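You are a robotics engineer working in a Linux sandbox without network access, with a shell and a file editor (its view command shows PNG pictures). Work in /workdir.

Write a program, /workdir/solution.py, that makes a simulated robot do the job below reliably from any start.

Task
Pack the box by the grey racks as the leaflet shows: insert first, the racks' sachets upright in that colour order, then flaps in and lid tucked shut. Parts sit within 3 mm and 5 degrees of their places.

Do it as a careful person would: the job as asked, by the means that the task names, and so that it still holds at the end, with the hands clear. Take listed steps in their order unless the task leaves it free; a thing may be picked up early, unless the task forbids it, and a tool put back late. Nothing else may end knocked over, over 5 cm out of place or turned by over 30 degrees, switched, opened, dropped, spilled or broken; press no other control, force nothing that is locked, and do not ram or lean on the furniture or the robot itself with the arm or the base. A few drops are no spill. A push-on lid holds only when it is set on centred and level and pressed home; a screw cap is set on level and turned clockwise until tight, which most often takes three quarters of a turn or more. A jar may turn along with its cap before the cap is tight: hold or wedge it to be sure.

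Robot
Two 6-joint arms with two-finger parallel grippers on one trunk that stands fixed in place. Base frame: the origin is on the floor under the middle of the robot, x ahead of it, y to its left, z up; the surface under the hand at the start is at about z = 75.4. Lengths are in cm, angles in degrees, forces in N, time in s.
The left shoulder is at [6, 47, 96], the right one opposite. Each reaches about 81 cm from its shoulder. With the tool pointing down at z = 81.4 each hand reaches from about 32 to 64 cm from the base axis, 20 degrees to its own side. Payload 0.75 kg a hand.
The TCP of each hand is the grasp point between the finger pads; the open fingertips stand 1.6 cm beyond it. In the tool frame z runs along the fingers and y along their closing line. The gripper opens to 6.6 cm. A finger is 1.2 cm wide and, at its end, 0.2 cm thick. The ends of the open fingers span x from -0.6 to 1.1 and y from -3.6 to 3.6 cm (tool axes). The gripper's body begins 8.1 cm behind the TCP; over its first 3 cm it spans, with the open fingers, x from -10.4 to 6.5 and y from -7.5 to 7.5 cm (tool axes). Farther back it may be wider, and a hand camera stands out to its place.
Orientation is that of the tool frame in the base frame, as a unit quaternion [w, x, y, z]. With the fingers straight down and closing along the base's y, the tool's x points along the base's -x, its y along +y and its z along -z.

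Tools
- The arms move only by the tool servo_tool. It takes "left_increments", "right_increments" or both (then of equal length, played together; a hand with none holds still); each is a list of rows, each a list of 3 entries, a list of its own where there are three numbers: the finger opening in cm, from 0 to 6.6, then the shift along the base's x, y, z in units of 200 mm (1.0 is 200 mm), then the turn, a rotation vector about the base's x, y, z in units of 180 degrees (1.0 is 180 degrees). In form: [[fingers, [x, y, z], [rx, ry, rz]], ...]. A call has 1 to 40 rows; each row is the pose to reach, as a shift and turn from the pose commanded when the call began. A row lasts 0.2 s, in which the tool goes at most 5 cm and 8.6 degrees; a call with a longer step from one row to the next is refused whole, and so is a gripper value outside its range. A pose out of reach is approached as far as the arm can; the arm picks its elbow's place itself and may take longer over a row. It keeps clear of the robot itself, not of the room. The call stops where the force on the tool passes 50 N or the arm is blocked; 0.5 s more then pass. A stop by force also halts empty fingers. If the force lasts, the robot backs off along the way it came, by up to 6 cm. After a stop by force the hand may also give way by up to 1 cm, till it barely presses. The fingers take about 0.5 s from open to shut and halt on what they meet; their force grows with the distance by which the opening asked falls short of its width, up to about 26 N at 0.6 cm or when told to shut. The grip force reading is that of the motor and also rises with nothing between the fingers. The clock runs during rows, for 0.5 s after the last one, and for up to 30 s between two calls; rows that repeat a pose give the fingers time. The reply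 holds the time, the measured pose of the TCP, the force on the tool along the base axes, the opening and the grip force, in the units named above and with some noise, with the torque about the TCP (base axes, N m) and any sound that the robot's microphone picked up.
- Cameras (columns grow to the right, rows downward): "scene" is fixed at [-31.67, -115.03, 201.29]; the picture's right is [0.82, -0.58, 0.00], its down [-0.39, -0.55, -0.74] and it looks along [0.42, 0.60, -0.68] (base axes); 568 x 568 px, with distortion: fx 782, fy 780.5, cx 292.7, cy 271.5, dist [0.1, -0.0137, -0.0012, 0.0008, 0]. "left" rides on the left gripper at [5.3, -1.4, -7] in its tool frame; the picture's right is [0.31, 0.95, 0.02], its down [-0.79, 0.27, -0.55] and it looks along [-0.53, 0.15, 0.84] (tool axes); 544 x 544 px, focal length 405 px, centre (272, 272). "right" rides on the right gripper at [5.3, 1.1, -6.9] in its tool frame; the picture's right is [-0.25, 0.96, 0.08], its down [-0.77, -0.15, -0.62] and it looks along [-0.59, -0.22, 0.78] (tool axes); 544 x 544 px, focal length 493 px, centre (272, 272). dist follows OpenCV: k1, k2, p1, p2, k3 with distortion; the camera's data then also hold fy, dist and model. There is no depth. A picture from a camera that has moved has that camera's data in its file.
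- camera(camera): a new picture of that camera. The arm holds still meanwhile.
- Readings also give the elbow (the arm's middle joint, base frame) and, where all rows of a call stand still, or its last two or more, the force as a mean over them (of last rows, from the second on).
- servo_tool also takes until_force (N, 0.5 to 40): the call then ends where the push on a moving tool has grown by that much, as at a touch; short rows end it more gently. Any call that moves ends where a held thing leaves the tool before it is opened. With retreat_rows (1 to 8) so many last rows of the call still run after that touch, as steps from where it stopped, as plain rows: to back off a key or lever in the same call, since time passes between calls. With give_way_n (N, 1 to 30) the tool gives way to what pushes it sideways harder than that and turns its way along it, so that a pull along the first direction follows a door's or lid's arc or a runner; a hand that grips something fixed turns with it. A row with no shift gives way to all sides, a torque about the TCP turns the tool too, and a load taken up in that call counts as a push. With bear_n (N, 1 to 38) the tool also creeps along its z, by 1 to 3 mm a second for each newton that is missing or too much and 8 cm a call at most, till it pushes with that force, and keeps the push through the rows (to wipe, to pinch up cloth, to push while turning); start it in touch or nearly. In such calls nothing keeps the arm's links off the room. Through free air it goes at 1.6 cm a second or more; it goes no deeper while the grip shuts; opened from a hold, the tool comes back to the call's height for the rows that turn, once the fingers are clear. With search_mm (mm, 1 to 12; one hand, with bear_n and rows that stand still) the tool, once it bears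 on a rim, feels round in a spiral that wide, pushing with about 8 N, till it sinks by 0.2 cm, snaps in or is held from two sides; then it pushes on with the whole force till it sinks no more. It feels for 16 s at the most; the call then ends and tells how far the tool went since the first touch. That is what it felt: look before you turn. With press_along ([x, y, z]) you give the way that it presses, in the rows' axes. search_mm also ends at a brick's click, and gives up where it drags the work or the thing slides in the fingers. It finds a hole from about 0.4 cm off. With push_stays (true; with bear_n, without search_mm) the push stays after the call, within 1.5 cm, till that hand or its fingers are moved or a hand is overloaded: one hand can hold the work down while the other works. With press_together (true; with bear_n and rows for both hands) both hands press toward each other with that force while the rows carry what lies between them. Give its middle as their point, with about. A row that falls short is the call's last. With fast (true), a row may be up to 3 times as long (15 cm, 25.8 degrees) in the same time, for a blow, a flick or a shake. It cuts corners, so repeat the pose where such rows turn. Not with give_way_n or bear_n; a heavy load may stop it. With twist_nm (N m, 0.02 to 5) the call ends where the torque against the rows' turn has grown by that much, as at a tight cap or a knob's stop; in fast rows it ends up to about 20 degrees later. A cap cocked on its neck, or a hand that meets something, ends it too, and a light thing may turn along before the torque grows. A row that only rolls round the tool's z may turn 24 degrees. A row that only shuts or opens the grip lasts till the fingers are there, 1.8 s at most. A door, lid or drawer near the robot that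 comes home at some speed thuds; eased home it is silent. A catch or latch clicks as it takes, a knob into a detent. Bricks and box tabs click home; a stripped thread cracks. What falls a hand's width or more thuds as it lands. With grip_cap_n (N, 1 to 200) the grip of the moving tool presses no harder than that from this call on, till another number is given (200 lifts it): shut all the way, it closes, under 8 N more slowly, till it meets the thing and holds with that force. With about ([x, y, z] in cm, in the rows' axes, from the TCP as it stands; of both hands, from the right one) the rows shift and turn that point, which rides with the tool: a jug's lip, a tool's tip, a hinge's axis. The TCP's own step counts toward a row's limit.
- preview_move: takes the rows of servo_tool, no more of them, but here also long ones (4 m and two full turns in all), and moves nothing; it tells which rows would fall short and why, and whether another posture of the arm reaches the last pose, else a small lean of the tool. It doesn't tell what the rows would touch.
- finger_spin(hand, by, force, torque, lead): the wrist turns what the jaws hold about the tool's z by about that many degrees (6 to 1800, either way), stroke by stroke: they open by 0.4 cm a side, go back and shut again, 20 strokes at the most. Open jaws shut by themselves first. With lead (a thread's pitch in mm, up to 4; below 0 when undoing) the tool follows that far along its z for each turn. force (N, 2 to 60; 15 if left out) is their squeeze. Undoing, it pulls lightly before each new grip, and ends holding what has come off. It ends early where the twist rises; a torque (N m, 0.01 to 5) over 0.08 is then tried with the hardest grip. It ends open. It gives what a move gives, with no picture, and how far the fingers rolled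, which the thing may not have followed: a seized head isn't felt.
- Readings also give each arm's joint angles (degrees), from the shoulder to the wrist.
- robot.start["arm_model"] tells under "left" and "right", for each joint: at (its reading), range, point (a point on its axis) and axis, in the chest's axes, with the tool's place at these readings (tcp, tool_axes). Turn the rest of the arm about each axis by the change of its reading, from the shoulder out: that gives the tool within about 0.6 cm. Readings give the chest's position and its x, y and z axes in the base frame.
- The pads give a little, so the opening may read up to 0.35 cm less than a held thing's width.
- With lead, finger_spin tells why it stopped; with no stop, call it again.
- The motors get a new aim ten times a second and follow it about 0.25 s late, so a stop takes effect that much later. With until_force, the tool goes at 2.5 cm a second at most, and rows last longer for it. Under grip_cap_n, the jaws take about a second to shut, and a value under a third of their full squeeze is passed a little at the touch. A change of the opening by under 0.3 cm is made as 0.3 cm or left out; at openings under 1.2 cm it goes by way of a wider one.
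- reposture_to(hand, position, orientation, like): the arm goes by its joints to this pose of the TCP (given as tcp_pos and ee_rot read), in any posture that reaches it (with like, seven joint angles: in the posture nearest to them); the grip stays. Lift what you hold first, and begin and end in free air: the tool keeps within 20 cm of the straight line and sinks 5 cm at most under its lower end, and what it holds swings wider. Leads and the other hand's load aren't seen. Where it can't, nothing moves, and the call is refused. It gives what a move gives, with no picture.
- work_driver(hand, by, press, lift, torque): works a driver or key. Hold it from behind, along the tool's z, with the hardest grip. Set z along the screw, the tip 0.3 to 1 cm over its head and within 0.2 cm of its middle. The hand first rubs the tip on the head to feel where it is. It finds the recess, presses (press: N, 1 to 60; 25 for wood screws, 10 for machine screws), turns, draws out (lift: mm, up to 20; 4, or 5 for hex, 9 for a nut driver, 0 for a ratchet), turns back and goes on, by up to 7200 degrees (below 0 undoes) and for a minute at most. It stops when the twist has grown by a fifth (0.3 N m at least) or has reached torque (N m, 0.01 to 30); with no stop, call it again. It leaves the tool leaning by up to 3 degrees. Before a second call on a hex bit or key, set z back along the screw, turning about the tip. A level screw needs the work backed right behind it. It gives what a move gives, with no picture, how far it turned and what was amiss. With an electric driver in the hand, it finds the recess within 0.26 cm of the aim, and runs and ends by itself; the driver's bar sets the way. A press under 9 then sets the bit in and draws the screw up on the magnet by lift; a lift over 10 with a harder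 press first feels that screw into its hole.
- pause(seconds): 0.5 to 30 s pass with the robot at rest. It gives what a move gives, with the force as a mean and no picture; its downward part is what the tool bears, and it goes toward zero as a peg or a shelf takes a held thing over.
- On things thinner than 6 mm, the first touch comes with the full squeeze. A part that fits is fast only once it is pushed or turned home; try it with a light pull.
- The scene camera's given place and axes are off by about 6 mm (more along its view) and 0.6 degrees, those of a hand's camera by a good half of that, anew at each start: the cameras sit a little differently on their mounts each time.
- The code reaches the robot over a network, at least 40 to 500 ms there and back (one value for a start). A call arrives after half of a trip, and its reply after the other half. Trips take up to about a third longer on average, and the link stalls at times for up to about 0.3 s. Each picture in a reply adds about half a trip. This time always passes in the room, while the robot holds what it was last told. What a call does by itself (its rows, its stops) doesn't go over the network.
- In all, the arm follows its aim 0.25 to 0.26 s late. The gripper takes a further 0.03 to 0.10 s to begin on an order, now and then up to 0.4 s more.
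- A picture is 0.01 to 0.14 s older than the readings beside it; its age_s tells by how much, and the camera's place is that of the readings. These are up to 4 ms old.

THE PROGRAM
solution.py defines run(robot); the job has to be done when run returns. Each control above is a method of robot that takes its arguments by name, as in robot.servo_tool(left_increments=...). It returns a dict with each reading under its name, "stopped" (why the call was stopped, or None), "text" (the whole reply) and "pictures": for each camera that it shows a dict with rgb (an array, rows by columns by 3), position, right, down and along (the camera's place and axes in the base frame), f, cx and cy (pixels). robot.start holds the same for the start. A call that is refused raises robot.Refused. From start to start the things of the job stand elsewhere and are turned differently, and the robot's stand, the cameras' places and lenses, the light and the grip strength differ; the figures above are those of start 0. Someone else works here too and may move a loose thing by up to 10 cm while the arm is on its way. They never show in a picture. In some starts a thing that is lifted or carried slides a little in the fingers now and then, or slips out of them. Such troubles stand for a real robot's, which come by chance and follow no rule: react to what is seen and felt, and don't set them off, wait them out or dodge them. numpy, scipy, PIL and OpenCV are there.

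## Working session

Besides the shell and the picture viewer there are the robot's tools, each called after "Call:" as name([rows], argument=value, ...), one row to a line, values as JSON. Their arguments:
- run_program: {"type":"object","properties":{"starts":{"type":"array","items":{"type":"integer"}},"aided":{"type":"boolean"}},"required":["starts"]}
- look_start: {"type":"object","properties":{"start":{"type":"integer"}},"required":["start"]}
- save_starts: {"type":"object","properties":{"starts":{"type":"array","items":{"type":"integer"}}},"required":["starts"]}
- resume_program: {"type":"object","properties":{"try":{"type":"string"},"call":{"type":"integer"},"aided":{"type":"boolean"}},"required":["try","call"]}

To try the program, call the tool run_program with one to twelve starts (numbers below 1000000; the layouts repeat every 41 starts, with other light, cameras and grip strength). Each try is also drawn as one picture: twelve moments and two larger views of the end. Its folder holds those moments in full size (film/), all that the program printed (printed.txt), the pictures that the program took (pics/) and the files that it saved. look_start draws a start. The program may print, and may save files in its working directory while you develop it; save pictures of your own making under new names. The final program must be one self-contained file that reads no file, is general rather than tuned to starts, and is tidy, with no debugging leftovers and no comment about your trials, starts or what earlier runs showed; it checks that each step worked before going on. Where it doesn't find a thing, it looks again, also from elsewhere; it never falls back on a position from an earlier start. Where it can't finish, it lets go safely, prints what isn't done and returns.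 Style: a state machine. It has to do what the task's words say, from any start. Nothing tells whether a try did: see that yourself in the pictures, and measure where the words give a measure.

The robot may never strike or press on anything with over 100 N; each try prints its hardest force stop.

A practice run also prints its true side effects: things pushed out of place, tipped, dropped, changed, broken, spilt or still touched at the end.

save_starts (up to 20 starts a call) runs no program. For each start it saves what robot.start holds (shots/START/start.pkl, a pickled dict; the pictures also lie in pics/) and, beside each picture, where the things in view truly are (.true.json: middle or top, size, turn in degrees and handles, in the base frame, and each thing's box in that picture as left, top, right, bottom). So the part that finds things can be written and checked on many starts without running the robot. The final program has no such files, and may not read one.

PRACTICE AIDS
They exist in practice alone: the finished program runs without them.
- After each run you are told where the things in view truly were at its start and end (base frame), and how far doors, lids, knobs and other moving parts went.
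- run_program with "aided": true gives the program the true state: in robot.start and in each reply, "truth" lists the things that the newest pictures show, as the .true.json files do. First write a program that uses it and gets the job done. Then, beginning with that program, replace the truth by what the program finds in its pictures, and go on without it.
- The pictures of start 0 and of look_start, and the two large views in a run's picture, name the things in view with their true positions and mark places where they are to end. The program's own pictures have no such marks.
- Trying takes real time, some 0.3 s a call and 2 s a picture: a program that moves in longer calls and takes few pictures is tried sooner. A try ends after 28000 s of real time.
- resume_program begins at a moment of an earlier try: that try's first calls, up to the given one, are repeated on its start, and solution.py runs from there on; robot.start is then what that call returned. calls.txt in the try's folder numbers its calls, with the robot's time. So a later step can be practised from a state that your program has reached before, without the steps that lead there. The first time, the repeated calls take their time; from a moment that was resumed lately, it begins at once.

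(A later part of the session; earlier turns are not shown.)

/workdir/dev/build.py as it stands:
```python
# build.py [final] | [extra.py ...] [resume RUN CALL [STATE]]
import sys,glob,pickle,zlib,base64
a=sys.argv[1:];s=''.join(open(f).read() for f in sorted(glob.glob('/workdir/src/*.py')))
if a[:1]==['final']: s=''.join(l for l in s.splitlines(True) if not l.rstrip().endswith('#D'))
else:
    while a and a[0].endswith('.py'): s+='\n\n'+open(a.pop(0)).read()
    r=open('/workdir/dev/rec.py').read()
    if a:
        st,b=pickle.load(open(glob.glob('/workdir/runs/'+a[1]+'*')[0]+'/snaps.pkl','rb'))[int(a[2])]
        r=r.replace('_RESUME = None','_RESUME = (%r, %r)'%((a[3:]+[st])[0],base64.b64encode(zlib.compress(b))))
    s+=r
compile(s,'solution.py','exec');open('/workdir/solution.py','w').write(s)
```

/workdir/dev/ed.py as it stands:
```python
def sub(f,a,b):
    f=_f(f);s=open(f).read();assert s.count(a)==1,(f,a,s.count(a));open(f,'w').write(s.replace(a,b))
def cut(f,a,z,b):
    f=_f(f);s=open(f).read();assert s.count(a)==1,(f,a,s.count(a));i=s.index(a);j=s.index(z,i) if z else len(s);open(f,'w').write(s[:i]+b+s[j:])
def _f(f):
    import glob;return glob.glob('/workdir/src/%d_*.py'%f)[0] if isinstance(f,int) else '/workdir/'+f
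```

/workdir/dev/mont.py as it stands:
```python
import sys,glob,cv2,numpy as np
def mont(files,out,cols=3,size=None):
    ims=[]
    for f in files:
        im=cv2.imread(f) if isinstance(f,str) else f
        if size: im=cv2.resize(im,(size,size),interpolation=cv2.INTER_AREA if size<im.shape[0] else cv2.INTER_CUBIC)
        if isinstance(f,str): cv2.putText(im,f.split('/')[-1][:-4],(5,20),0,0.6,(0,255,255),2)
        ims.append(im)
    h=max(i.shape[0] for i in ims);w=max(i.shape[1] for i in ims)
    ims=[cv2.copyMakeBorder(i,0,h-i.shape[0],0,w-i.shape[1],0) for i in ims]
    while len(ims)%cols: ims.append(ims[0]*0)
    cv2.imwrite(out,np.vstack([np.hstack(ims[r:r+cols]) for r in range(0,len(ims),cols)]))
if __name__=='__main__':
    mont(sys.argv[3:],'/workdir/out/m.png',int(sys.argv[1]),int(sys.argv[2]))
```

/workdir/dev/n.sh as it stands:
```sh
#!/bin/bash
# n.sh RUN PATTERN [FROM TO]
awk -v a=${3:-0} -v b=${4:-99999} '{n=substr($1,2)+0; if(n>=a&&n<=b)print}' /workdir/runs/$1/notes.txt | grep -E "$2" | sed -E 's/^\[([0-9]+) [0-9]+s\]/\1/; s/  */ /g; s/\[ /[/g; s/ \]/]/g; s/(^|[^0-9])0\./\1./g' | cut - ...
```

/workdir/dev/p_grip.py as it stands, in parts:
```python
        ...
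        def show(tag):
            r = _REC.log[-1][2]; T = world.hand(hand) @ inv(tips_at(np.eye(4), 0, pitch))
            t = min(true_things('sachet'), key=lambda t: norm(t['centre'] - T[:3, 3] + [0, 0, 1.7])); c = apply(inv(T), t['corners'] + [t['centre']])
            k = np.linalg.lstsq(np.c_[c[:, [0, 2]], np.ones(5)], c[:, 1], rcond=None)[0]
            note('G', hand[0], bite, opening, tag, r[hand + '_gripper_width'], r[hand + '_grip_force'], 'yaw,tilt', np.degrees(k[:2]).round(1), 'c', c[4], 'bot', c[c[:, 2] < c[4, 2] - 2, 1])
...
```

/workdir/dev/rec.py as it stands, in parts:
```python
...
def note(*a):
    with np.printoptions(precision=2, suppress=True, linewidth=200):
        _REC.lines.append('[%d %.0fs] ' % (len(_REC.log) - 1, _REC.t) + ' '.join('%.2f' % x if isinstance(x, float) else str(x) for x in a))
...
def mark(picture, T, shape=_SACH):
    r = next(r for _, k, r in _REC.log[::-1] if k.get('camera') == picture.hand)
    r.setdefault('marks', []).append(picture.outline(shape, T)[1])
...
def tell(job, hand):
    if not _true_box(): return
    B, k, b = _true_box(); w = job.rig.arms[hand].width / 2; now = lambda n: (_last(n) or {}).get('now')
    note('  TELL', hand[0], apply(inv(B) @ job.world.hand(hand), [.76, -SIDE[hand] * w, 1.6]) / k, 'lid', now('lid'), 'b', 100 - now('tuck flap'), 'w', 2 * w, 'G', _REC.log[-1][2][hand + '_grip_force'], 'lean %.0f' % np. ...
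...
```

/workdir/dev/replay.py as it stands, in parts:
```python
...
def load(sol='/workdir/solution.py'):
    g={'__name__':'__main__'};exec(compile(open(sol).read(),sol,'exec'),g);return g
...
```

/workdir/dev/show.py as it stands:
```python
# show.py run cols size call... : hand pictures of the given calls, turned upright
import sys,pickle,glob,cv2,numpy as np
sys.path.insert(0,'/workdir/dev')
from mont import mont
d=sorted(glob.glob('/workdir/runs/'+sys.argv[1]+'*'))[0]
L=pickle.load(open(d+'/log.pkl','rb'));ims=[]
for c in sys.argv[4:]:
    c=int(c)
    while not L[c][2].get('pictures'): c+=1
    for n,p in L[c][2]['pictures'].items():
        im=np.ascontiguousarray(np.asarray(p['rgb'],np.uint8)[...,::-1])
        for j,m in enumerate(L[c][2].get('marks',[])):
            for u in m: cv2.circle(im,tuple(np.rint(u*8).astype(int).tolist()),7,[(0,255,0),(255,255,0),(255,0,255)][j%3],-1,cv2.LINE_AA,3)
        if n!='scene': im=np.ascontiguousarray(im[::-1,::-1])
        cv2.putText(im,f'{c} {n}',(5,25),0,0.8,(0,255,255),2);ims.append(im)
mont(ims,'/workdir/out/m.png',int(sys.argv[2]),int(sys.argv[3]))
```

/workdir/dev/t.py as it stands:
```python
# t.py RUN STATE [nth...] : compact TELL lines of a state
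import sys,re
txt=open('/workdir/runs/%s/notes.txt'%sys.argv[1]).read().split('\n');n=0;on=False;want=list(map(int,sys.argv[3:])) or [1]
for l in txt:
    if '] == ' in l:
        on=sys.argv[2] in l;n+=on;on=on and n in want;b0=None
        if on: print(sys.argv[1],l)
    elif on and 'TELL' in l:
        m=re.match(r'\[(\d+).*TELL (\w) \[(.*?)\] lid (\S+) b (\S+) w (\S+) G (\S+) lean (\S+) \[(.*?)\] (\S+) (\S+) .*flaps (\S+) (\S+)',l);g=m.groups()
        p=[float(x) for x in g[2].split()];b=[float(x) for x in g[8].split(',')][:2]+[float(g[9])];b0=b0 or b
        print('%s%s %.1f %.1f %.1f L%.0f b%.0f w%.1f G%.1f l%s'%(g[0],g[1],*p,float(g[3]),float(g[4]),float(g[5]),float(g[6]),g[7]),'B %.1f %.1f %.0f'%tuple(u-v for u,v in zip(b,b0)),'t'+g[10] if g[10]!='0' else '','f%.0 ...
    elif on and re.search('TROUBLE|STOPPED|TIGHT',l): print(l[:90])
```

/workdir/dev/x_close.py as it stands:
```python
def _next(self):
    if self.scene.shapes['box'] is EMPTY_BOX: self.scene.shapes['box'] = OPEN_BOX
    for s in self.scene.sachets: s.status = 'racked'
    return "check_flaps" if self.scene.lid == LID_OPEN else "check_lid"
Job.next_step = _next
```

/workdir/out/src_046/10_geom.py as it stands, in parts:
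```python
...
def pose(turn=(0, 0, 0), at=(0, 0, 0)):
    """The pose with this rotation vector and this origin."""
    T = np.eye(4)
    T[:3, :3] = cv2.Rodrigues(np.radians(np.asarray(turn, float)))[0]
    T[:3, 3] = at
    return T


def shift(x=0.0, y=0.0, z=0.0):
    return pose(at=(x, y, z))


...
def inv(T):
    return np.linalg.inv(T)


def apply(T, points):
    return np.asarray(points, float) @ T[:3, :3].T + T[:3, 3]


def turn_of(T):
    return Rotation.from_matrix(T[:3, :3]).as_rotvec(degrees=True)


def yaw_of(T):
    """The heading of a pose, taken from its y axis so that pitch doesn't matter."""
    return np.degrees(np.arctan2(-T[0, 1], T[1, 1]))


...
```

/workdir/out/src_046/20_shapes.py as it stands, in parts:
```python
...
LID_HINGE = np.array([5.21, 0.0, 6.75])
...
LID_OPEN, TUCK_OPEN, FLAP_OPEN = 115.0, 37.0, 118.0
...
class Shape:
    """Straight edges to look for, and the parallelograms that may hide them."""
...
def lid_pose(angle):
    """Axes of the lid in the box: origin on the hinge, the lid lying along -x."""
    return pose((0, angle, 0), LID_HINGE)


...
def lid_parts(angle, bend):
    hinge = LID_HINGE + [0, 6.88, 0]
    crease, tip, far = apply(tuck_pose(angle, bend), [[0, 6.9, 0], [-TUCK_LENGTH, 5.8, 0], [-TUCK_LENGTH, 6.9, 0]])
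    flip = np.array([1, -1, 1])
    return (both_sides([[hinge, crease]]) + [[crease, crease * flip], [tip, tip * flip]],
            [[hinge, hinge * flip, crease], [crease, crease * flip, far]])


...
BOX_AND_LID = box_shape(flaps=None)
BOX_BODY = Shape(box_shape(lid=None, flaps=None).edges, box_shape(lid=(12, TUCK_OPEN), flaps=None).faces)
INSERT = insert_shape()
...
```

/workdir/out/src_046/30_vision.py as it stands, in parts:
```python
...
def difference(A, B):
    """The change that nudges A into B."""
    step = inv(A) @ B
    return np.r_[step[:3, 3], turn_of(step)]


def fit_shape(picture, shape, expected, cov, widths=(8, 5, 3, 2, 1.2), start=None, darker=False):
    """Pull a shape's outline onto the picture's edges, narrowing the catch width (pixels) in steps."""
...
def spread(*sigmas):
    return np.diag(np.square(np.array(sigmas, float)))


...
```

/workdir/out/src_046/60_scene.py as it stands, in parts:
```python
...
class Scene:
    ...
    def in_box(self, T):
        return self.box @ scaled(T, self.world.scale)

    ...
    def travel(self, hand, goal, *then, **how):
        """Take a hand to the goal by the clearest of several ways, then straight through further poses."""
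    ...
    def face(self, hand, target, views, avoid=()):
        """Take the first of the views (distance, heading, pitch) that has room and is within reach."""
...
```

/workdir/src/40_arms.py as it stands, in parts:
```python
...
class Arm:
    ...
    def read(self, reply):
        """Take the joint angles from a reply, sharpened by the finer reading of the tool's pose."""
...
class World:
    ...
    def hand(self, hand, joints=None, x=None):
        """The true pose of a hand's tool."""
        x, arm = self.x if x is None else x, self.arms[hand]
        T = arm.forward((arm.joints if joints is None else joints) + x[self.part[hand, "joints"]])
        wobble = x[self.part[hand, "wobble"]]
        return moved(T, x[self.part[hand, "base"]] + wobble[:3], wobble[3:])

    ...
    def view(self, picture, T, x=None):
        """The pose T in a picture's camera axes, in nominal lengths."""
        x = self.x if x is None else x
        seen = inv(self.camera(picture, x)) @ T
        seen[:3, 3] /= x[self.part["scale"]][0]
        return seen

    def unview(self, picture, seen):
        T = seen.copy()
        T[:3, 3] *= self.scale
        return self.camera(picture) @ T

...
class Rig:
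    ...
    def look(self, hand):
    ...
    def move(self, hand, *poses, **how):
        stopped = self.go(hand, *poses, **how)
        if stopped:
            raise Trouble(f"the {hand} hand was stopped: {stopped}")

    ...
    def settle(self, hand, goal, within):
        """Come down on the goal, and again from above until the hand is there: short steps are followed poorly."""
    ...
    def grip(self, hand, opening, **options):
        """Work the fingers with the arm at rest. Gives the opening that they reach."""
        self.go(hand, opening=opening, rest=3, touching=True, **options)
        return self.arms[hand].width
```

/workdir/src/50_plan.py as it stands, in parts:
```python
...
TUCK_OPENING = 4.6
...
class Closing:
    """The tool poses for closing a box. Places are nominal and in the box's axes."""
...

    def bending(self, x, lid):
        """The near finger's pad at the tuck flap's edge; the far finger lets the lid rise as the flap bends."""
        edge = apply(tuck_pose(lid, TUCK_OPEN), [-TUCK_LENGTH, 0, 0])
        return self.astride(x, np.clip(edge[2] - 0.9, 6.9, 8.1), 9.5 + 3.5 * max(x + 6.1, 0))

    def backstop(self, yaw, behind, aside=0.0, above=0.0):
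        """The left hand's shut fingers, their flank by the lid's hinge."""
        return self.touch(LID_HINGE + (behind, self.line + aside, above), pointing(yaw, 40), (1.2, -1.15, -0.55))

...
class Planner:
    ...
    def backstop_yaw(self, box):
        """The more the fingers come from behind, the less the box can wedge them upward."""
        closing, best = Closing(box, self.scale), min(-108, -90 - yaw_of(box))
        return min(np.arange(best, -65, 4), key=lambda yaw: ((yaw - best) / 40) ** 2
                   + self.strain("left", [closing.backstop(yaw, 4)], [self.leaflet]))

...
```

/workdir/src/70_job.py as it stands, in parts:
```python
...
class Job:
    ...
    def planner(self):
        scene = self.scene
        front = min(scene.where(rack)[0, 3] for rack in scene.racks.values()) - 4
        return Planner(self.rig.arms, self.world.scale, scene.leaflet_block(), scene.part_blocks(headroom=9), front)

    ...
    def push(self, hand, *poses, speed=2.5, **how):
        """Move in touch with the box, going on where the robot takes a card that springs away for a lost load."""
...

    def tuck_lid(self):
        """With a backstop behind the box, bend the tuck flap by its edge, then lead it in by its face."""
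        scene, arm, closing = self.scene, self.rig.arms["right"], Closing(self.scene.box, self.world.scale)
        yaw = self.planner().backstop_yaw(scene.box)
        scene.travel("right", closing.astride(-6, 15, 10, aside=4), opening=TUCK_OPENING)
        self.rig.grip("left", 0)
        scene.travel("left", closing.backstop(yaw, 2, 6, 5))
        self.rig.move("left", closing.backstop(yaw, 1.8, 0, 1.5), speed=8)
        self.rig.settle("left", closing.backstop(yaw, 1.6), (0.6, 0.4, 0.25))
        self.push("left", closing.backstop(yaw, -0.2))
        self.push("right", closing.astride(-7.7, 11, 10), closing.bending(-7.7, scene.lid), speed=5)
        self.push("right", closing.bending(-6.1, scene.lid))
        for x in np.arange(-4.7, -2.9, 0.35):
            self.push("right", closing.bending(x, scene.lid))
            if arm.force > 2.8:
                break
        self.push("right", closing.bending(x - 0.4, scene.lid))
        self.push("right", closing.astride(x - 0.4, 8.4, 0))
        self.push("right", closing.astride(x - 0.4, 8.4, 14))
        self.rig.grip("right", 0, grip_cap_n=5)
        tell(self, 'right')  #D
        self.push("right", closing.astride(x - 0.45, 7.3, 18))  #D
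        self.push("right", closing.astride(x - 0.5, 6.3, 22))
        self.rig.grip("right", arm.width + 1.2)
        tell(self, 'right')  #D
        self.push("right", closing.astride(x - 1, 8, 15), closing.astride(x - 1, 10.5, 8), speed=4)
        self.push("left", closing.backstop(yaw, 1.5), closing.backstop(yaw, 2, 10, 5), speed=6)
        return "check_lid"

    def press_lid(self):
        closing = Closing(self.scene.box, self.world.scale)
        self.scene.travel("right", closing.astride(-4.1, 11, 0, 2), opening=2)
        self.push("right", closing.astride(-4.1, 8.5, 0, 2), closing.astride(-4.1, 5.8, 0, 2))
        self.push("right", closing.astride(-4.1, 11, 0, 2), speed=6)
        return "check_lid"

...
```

```bash
cd /workdir && grep -n "^def \|^class \|    def " src/30_vision.py | cut -c1-120 | tr '\n' ';'; awk '/^def fit_shape/,/^def camera_on_hand/' src/30_vision.py | head -110; grep -n FINGER src/20_shapes.py | cut -c1-170; for s in 75 74 45 53; do python3 dev/t.py 048_start$s tuck_lid | sed -n 2,6p | tr '\n' '|'; echo; done
```

```text
4:class Picture:;7:    def __init__(self, raw, hand, joints):;15:    def project(self, points):;19:    def cover(self, points, margin=6):;25:    def without(self, *bodies):;32:    def at(self, image, uv):;37:    def shows(self, uv):;41:    def outline(self, shape, T):;50:    def edges_near(self, uv, normal, reach, length, darker=False):;68:    def lines(self):;84:    def white(self):;90:    def hsv(self):;94:    def vivid(self):;99:    def dark(self):;102:    def tone(self, hue, T):;110:    def tint(self, hue):;114:def ramp(x, zero, one):;118:def hue_tolerance(hue):;124:class Fit:;132:def nudged(T, change):;136:def difference(A, B):;142:def fit_shape(picture, shape, expected, cov, widths=(8, 5, 3, 2, 1.2), start=None,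 darker=False):;166:def spread(*sigmas):;170:def camera_on_hand(picture, given, opening):;185:def scan(score, T, spans, step, turn_step):;196:def line_score(picture, shape, unseen):;198:    def score(T, offsets):;210:def search_shape(picture, shape, T, spans, past=None, tries=12):;226:def edge_support(picture, shape, T, width=2.0):;236:def patch_score(picture, probes):;238:    def score(T, offsets):;247:def search_rack(picture, T, spans, slots=range(5)):;259:def search_sachet(picture, hue, T, spans):;278:def fit_sachet(picture, hue, expected, cov, start):;285:def top_edge(picture, hue, T):;294:def side_edges(picture, hue, T):;303:def hue_at(picture, points):;311:def name_colours(hues, each):;318:def icon_hue(picture, points):;def fit_shape(picture, shape, expected, cov, widths=(8, 5, 3, 2, 1.2), start=None, darker=False):
    """Pull a shape's outline onto the picture's edges, narrowing the catch width (pixels) in steps."""
    change = np.zeros(6) if start is None else difference(expected, start)
    prior = np.linalg.inv(cov)
    for width in widths:
        seen, uv, normal = picture.outline(shape, nudged(expected, change))
        if len(uv) < 12:
            return Fit(expected, np.zeros(6), cov, 0.0, len(uv))
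        offset, weight = picture.edges_near(uv, normal, int(3 * width + 2), min(3 + width, 8), darker)
        slopes = [picture.project(apply(nudged(expected, change + d), shape.points[seen])) - uv
                  for d in 1e-3 * np.eye(6)]
        J = (np.array(slopes) * normal).sum(-1).T / 1e-3
        step = np.zeros(6)
        for _ in range(8):
            pull = weight * np.exp(-0.5 * ((offset - (J @ step)[:, None]) / width) ** 2)
            total = pull.sum(1) + 1e-9
            trust = total / (total + 0.15)
            weighted = J.T * trust / (2 * width) ** 2
            info = weighted @ J + prior
            step = np.linalg.solve(info, weighted @ ((pull * offset).sum(1) / total) - prior @ change)
        change = change + step
    return Fit(nudged(expected, change), change, np.linalg.inv(info), trust.mean(), len(uv))


def spread(*sigmas):
    return np.diag(np.square(np.array(sigmas, float)))


def camera_on_hand(picture, given, opening):
143:FINGER_PIECES = (
147:FINGERTIPS = np.array([0.27, 0, 1.6])
148:FINGER_BACK = np.array([[0.76, 0.23, 1.6], [1.85, 2.55, -3.7]])
90l 6.4 0.8 5.4 L30 b38 w0.0 G23.1 l-0 B 0.0 0.0 0  |91r -7.4 1.0 8.2 L14 b38 w4.5 G0.0 l9 B 0.0 0.1 0  |92r -6.1 1.1 8.0 L15 b38 w4.5 G0.1 l9 B 0.1 0.0 0  |93r -4.9 1.1 7.9 L20 b78 w4.5 G0.6 l14 B 0.3 0.2 0  |94r -4.5 1.1 8.1 L22 b91 w4.5 G1.1 l15 B 0.3 0.2 -1  |
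96l 5.6 -3.6 5.5 L28 b39 w0.0 G0.1 l0 B 0.0 0.0 0  |97r -7.6 -2.5 8.4 L16 b39 w4.6 G0.0 l10 B 0.0 0.0 0  |98r -6.2 -2.6 8.1 L17 b39 w4.6 G0.5 l10 B 0.0 0.0 -1  |99r -4.7 -2.5 8.3 L25 b90 w4.6 G0.9 l15 B 0.1 0.1 -1  |100r -4.4 -2.6 8.3 L26 b98 w4.6 G0.6 l16 B 0.1 0.2 -2  |
94l 6.5 -2.6 5.6 L32 b40 w0.0 G0.3 l-0 B 0.0 0.0 0  |95r -7.6 -2.1 7.8 L13 b40 w4.6 G0.1 l10 B 0.0 0.0 0  |96r -6.8 -2.0 7.6 L13 b40 w4.6 G0.5 l10 B 0.6 0.2 1  |97r -5.7 -2.0 7.8 L20 b77 w4.6 G0.1 l15 B 1.0 0.4 1  |98r -5.7 -2.0 7.6 L20 b79 w4.6 G0.5 l16 B 1.1 0.4 1  |
123l 6.1 -3.6 5.4 L30 b34 w0.0 G0.0 l0 B 0.0 0.0 0  |124r -7.0 -2.9 8.2 L16 b34 w4.5 G0.0 l10 B 0.0 0.0 0  |125r -5.8 -3.0 8.0 L17 b35 w4.6 G0.8 l10 B 0.1 0.1 -1 t1 |126r -4.4 -3.0 8.1 L25 b87 w4.6 G0.2 l14 B 0.2 0.3 -2  |127r -4.0 -2.9 8.2 L27 b99 w4.6 G0.9 l16 B 0.2 0.3 -2  |
```

```bash
cd /workdir && for s in 41 49 46 80 75 74 45 53; do python3 dev/t.py 048_start$s lower_lid | sed -n '7,9p;12,13p' | awk '{printf "%s %s %s %s %s %s %s %s %s| ", $1,$2,$3,$4,$5,$11,$12,$13,$NF}'; echo; done;  python3 dev/t.py 048_start45 lower_lid | tail -8
```

```text
71l -0.9 6.2 6.7 L43 -0.2 0.2 1 f3,-0| 72l -0.9 6.1 6.7 L42 -0.2 0.2 1 f-0,-0| 73r -1.7 -4.2 12.0 L36 -0.5 0.0 2 f-0,13| 76r -1.7 -4.4 7.4 L4 -0.5 0.1 2 f2,2| 77r -1.8 -4.2 13.3 L26 -0.5 0.1 2 f9,9| 
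73l -0.6 5.1 6.5 L39 -0.3 0.2 3 f-0,-0| 74l -0.6 4.9 6.5 L39 -0.3 0.2 2 f-0,-0| 75r -1.5 -5.2 11.9 L35 -0.3 0.1 2 f-0,13| 78r -1.6 -5.3 7.3 L5 -0.3 0.2 3 f2,2| 79r -1.6 -5.1 13.2 L27 -0.3 0.2 3 f10,10| 
77l -0.5 5.7 6.9 L44 -0.1 0.0 1 f6,-0| 78l -0.6 5.6 6.9 L43 -0.1 0.0 1 f2,-0| 79r -1.1 -4.7 12.1 L36 -0.1 -0.1 1 f-0,14| 82r -1.4 -4.9 7.3 L4 -0.1 0.0 1 f2,2| 83r -1.2 -4.7 13.5 L30 -0.1 0.0 1 f11,11| 
77l -0.7 5.9 7.0 L43 -0.2 0.0 1 f3,-0| 78l -0.6 5.8 6.9 L43 -0.2 0.0 1 f-0,-0| 79r -1.8 -4.1 12.1 L35 -0.3 -0.3 2 f-0,13| 82r -2.2 -4.5 7.2 L2 -0.5 0.1 2 f2,2| 83r -1.9 -4.4 13.4 L21 -0.5 0.1 2 f8,8| 
71l -0.6 5.7 7.2 L46 -0.1 0.1 1 f19,-0| 72l -0.5 5.6 7.1 L45 -0.1 0.1 1 f16,-0| 73r -2.1 -4.2 12.1 L33 0.2 -0.1 4 f-0,12| 76r -2.0 -4.6 7.5 L4 0.1 0.2 2 f2,2| 77r -1.9 -4.4 13.3 L30 0.1 0.1 1 f11,11| 
77l -1.0 6.0 6.7 L43 -0.1 0.1 0 f3,-0| 78l -0.9 5.9 6.7 L43 -0.1 0.1 0 f3,-0| 79r -1.9 -4.6 11.8 L34 -0.1 0.0 0 f-0,13| 82r -2.2 -5.1 7.2 L3 -0.3 0.2 0 f2,2| 83r -1.8 -4.8 13.2 L28 -0.3 0.2 0 f10,10| 
75l -1.4 5.5 7.0 L46 0.0 0.1 0 f17,-0| 76l -1.3 5.4 7.0 L46 0.0 0.1 0 f14,-0| 77r -2.1 -4.5 12.1 L36 -0.1 0.0 2 f-0,13| 80r -2.1 -4.6 7.7 L6 -0.1 0.0 2 f3,3| 81r -1.9 -4.4 13.6 L32 -0.1 0.0 2 f12,12| 
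104l -0.4 5.6 6.7 L42 -0.1 0.0 0 f3,-0| 105l -0.3 5.6 6.6 L44 -0.1 0.0 1 f-0,-0| 106r -1.5 -4.7 12.0 L36 -0.2 -0.2 1 f-0,13| 109r -1.7 -5.1 7.2 L4 -0.4 0.1 1 f2,2| 110r -1.5 -5.0 13.2 L30 -0.4 0.1 1 f11,11| 
74l -1.5 5.5 6.8 L55 b38 w5.1 G0.0 l36 B -0.1 0.0 0  f6,-0
75l -1.4 5.5 7.0 L46 b30 w4.1 G2.7 l36 B 0.0 0.1 0  f17,-0
76l -1.3 5.4 7.0 L46 b29 w4.0 G1.1 l36 B 0.0 0.1 0  f14,-0
77r -2.1 -4.5 12.1 L36 b40 w0.0 G25.3 l-125 B -0.1 0.0 2  f-0,13
78l -0.9 9.6 8.6 L36 b40 w4.0 G0.1 l35 B -0.1 0.0 2  f13,13
79l -0.8 16.4 14.7 L36 b40 w4.0 G0.1 l5 B -0.1 0.0 2  f13,13
80r -2.1 -4.6 7.7 L6 b40 w0.0 G25.4 l-125 B -0.1 0.0 2  f3,3
81r -1.9 -4.4 13.6 L32 b40 w0.0 G24.8 l-125 B -0.1 0.0 2  f12,12
```

```bash
cd /workdir && sed -n 185,246p src/30_vision.py; sed -n 143,148p src/20_shapes.py; sed -n 84,101p src/30_vision.py; sed -n 132,139p src/30_vision.py
```

```text
def scan(score, T, spans, step, turn_step):
    """Score all poses on a grid round T. Gives their changes from T and their scores, the best first."""
    ticks = [np.linspace(-span, span, 2 * int(np.ceil(span / size)) + 1)
             for span, size in zip(spans, [step] * 3 + [turn_step] * 3)]
    shifts, turns = (np.array(list(itertools.product(*part))) for part in (ticks[:3], ticks[3:]))
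    offsets = (shifts @ T[:3, :3].T)[:, None]
    scores = np.array([score(T @ pose(turn), offsets) for turn in turns])
    turn, place = np.unravel_index(np.argsort(-scores, axis=None)[:3000], scores.shape)
    return np.hstack([shifts[place], turns[turn]]), scores[turn, place]


def line_score(picture, shape, unseen):
    """A score for scan: how well a shape's edges lie on the picture's lines."""
    def score(T, offsets):
        chosen = np.flatnonzero(~shape.hides(shape.points, inv(T)[:3, 3]))
        chosen = chosen[::1 + len(chosen) // 90]
        points = apply(T, shape.points[chosen]) + offsets
        uv = picture.project(points)
        run = picture.project(points + 0.1 * shape.along[chosen] @ T[:3, :3].T) - uv
        direction = np.rint(np.arctan2(run[..., 1], run[..., 0]) * 8 / np.pi).astype(int) % 8
        found = np.take_along_axis(picture.at(picture.lines, uv), direction[..., None], -1)[..., 0]
        return np.where(picture.shows(uv), found, unseen).mean(1)
    return score


def search_shape(picture, shape, T, spans, past=None, tries=12):
    """The best fit of a shape anywhere within the spans round T, and how good it is."""
    there = line_score(picture, shape, 0.25)
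    beyond = line_score(picture, past, 0.3) if past else lambda T, offsets: np.zeros(len(offsets))
    changes, _ = scan(lambda *where: there(*where) - 0.3 * beyond(*where), T, spans, 0.8, 6)
    found = []
    while len(changes) and len(found) < tries:
        fit = fit_shape(picture, shape, nudged(T, changes[0]), spread(1, 1, 1.2, 3, 3, 4), (6, 4, 3, 2, 1.2))
        in_view = fit.count / np.sum(~shape.hides(shape.points, inv(fit.pose)[:3, 3]))
        found.append((fit.support - 0.25 * (1 - in_view) - 0.15 * beyond(fit.pose, np.zeros((1, 1, 3)))[0], fit))
        apart = changes - changes[0]
        changes = changes[(norm(apart[:, :3]) > 0.9 + 0.15 * len(found)) | (np.abs(wrap(apart[:, 5])) > 15)]
    quality, fit = max(found, key=lambda item: item[0])
    return fit, quality


def edge_support(picture, shape, T, width=2.0):
    """The share of a shape's visible outline that lies on edges, as it stands."""
    _, uv, normal = picture.outline(shape, T)
    if len(uv) < 8:
        return 0.0
    offset, weight = picture.edges_near(uv, normal, int(3 * width), 6)
    total = (weight * np.exp(-0.5 * (offset / width) ** 2)).max(1)
    return np.mean(total / (total + 0.5))


def patch_score(picture, probes):
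    """A score for scan: the weighted means of images at sets of points."""
    def score(T, offsets):
        total = 0
        for image, points, weight in probes:
            uv = picture.project(apply(T, points) + offsets)
            total = total + weight * (picture.at(image, uv) * picture.shows(uv)).mean(1)
        return total
    return score


FINGER_PIECES = (
    [[0.76, 0, 1.6], [0.76, 0.23, 1.6], [-0.21, 0, 1.6], [1.85, 0.1, -3.7], [1.85, 2.55, -3.7], [-2.1, 0.5, -3.7]],
    [[1.9, 0.2, -3.4], [1.9, 3.2, -3.4], [-2.1, 0.5, -3.7], [2.4, 0.4, -6.5], [2.4, 3.6, -6.5], [-3.3, 0.85, -7.0]],
)
FINGERTIPS = np.array([0.27, 0, 1.6])
FINGER_BACK = np.array([[0.76, 0.23, 1.6], [1.85, 2.55, -3.7]])
    def white(self):
        """The colour of the picture's lighter half."""
        pixels = self.rgb[self.free > 0][::7]
        return np.median(pixels[pixels.sum(1) >= np.median(pixels.sum(1))], axis=0)

    @cached_property
    def hsv(self):
        return cv2.cvtColor(self.rgb / self.white, cv2.COLOR_RGB2HSV)

    @cached_property
    def vivid(self):
        _, saturation, value = cv2.split(self.hsv)
        return ramp(saturation, 0.15, 0.45) * ramp(saturation * value, 0.05, 0.15) * self.free

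    @cached_property
    def dark(self):
        return ramp(self.hsv[..., 2], 0.6, 0.4) * (1 - self.vivid) * self.free

def nudged(T, change):
    return T @ pose(change[3:], change[:3])


def difference(A, B):
    """The change that nudges A into B."""
    step = inv(A) @ B
    return np.r_[step[:3, 3], turn_of(step)]
```

```bash
cd /workdir && cat > /tmp/e.py <<'E'
exec(open('dev/ed.py').read())
cut(50,'    def bending(','    def backstop(','')
sub(20,'BOX_BODY = ','''LID = Shape(*(apply(inv(lid_pose(0)), parts) for parts in lid_parts(0, TUCK_OPEN)), step=0.25)
BOX_BODY = ''')
cut(70,'    def tuck_lid(','    def press_lid(','''    def box_under_lid(self):
        """The box's pose as the right hand sees it from close by, judged by the lid that its far finger holds down."""
        scene, world, picture = self.scene, self.world, self.scene.look("right")
        finger = apply(inv(scene.box) @ world.hand("right"), (0.76, -TUCK_OPENING / 2, 1.6)) / world.scale
        fits = []
        for x in np.arange(-2, 1, 0.3):
            radius, _, height = finger - LID_HINGE - (x, 0, 0)
            expected = world.view(picture, scene.in_box(shift(x) @ lid_pose(np.degrees(np.arctan2(height, -radius)))))
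            fits.append(fit_shape(picture, LID, expected, spread(0.3, 0.5, 0.15, 1, 1, 2), (12, 8, 5, 3, 2)))
        fit = max(fits, key=lambda fit: fit.support)
        lid = world.unview(picture, fit.pose)
        box = pose((0, 0, yaw_of(lid)), lid[:3, 3]) @ shift(*-LID_HINGE * world.scale)
        note('  UNDER', np.array([f.support for f in fits]), difference(scene.box, box), 'far', apply(inv(lid) @ scene.box, finger * world.scale), 'angle', turn_of(inv(box) @ lid)); mark(picture, fit.pose, LID)  #D
        return box

    def tuck_lid(self):
        """With a backstop behind the box, bend the tuck flap by its edge, then lead it in by its face."""
        scene, arm, closing = self.scene, self.rig.arms["right"], Closing(self.scene.box, self.world.scale)
        yaw = self.planner().backstop_yaw(scene.box)
        scene.travel("right", closing.astride(-6.5, 15, 6, aside=4), opening=TUCK_OPENING)
        self.rig.grip("left", 0)
        scene.travel("left", closing.backstop(yaw, 2, 6, 5))
        self.rig.move("left", closing.backstop(yaw, 1.8, 0, 1.5), speed=8)
        self.rig.settle("left", closing.backstop(yaw, 1.6), (0.6, 0.4, 0.25))
        self.push("left", closing.backstop(yaw, -0.7))
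        self.push("right", closing.astride(-8.3, 11, 6), closing.astride(-8.3, 8.5, 6), speed=5)
        astride = Closing(self.box_under_lid(), self.world.scale).astride
        for stage in ((-6.5, 8.1, 6), (-6.1, 8.1, 7), (-5.2, 8.1, 13), (-4.1, 8.1, 11), (-4.15, 8.1, 6), (-4.2, 8.1, 1), (-4.2, 8.1, 14)):
            self.push("right", astride(*stage))
            if stage[2] in (1, 11): scene.look('right')  #D
        self.rig.grip("right", 0, grip_cap_n=4)
        tell(self, 'right')  #D
        self.push("right", astride(-4.25, 7.2, 17))  #D
        self.push("right", astride(-4.3, 6.3, 20))
        self.rig.grip("right", arm.width + 1.6)
        tell(self, 'right')  #D
        self.push("right", astride(-5, 8, 15), astride(-5, 10.5, 8), speed=4)
        self.push("left", closing.backstop(yaw, 1.5), closing.backstop(yaw, 2, 10, 5), speed=6)
        return "done"

''')
E
python3 /tmp/e.py && python3 dev/build.py dev/x_close.py resume 048_start41 84
```

```text
(no output)
```

Call:
resume_program(try="048_start41", call=84, aided=true)

```text
start 41: the program ran to its end; ended at 262 s after 23 calls; force stops 0; side effects: none; picture: runs/049_start41/film.png
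truly, at the start (base frame, cm): variety box middle [42.1, -5.0, 78.7], turned -96.0 degrees; slotted insert middle [48.4, 19.1, 76.7], turned 73.0 degrees; orange sachet middle [34.6, 16.8, 79.1]; orange sachet middle [32.5, -28.4, 79.1]; lemon sachet middle [35.6, 19.8, 79.1]; lemon sachet middle [31.4, -31.3, 79.1]; apple sachet middle [34.8, -22.6, 79.1]; apple sachet middle [33.7, -25.5, 79.1]; berry sachet middle [37.6, 25.7, 79.1]; berry sachet middle [35.9, -19.7, 79.1]; grape sachet middle [33.6, 13.9, 79.1]; grape sachet middle [37.5, 22.4, 79.1]; variety box left dust flap middle [43.1, 2.5, 83.1], turned to 118.0 degrees (shut 0.0, open 150.0); variety box tuck flap middle [51.3, -6.0, 92.4], turned to 62.0 degrees (shut 10.0, open 80.0); variety box lid middle [49.4, -5.8, 86.8], turned to 115.0 degrees (shut 0.0, open 115.0); variety box right dust flap middle [41.5, -12.5, 83.1], turned to 118.0 degrees (shut 0.0, open 150.0)
truly, at the end (base frame, cm): variety box middle [35.6, 0.1, 78.7], turned -95.0 degrees; slotted insert middle [48.4, 19.1, 76.7], turned 73.0 degrees; orange sachet middle [34.6, 16.8, 79.1]; orange sachet middle [32.5, -28.4, 79.1]; lemon sachet middle [35.6, 19.8, 79.1]; lemon sachet middle [31.4, -31.3, 79.1]; apple sachet middle [34.8, -22.6, 79.1]; apple sachet middle [33.7, -25.5, 79.1]; berry sachet middle [37.6, 25.7, 79.1]; berry sachet middle [35.9, -19.7, 79.1]; grape sachet middle [33.6, 13.9, 79.1]; grape sachet middle [37.5, 22.4, 79.1]; variety box tuck flap middle [30.1, 0.6, 84.7], turned to 64.3 degrees (shut 10.0, open 80.0); variety box lid middle [35.8, 0.1, 83.6], turned to 16.5 degrees (shut 0.0, open 115.0); variety box left dust flap middle [36.3, 5.9, 82.1], turned to 6.0 degrees (shut 0.0, open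 150.0); sachet rack middle [35.6, 19.8, 76.8], turned -109.0 degrees
truly, parts that move: variety box left dust flap turns from 0 (shut) to 150 (open) degrees: 118 at the start, -0 to 118 on the way, 6 at the end; variety box tuck flap turns from 10 (shut) to 80 (open) degrees: 62 at the start, -2 to 69.1 on the way, 64.3 at the end; variety box lid turns from 0 (shut) to 115 (open) degrees: 115 at the start, 0.7 to 115.1 on the way, 16.5 at the end; variety box right dust flap turns from 0 (shut) to 150 (open) degrees: 118 at the start, -0 to 118 on the way, 6 at the end
```

```bash
cd /workdir && python3 dev/t.py 049_start41 tuck; W=250 dev/n.sh 049_start41 UNDER; cat > dev/cams.py <<'E'
import sys,os,pickle
L=pickle.load(open('/workdir/runs/%s/log.pkl'%sys.argv[1],'rb'));c=[str(i) for i,l in enumerate(L) if l[0]=='camera' and i>=int((sys.argv+[0,0])[3] if len(sys.argv)>3 else 0)][:8]
os.system('python3 dev/show.py %s %d %s '%(sys.argv[1],min(len(c),4),sys.argv[2])+' '.join(c))
E
python3 dev/cams.py 049_start41 450
```

```text
049_start41 [0 0s] == tuck_lid
6l 5.6 1.1 5.2 L26 b40 w0.0 G23.1 l-0 B 0.0 0.0 0  
7r -7.9 1.3 8.2 L14 b40 w4.8 G0.1 l6 B 0.0 0.0 0  
9r -6.8 1.2 7.5 L10 b40 w4.8 G0.1 l6 B 0.0 0.0 0  
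10r -6.4 1.3 7.5 L11 b42 w4.8 G0.1 l7 B 0.0 0.0 0  
11r -5.5 1.3 7.4 L15 b78 w4.5 G0.8 l13 B 0.1 0.1 0  
12r -4.8 1.3 7.5 L16 b102 w4.5 G0.7 l11 B 0.2 0.1 0  
14r -5.0 1.2 7.5 L13 b96 w4.5 G1.3 l6 B 0.2 0.1 -1  
15r -5.2 1.4 7.4 L7 b70 w4.5 G1.4 l1 B 0.3 0.1 0  
17r -5.0 1.2 7.3 L4 b39 w4.5 G1.8 l14 B 0.3 0.1 -1  
18r -5.1 1.2 7.5 L6 b39 w2.6 G3.2 l14 B 0.8 0.3 0  
19r -5.0 1.2 6.9 L2 b40 w2.1 G3.4 l16 B 0.8 0.4 0  
20r -5.1 1.3 6.7 L1 b32 w1.5 G3.5 l20 B 1.0 0.5 0  
21r -5.2 1.3 6.5 L1 b34 w3.1 G1.9 l20 B 0.9 0.5 0  
22r -4.7 1.4 9.9 L16 b36 w3.1 G0.0 l8 B 0.3 0.0 0  
23l 7.6 10.9 10.2 L16 b36 w0.0 G22.7 l-1 B 0.2 0.0 0  
8 UNDER [.86 .85 .88 .91 .91 .91 .91 .91 .9 .91] [-.52 .24 -.09 . . -.41] far [-8.76 .96 .07] angle [-.21 13.98 -.03]
```

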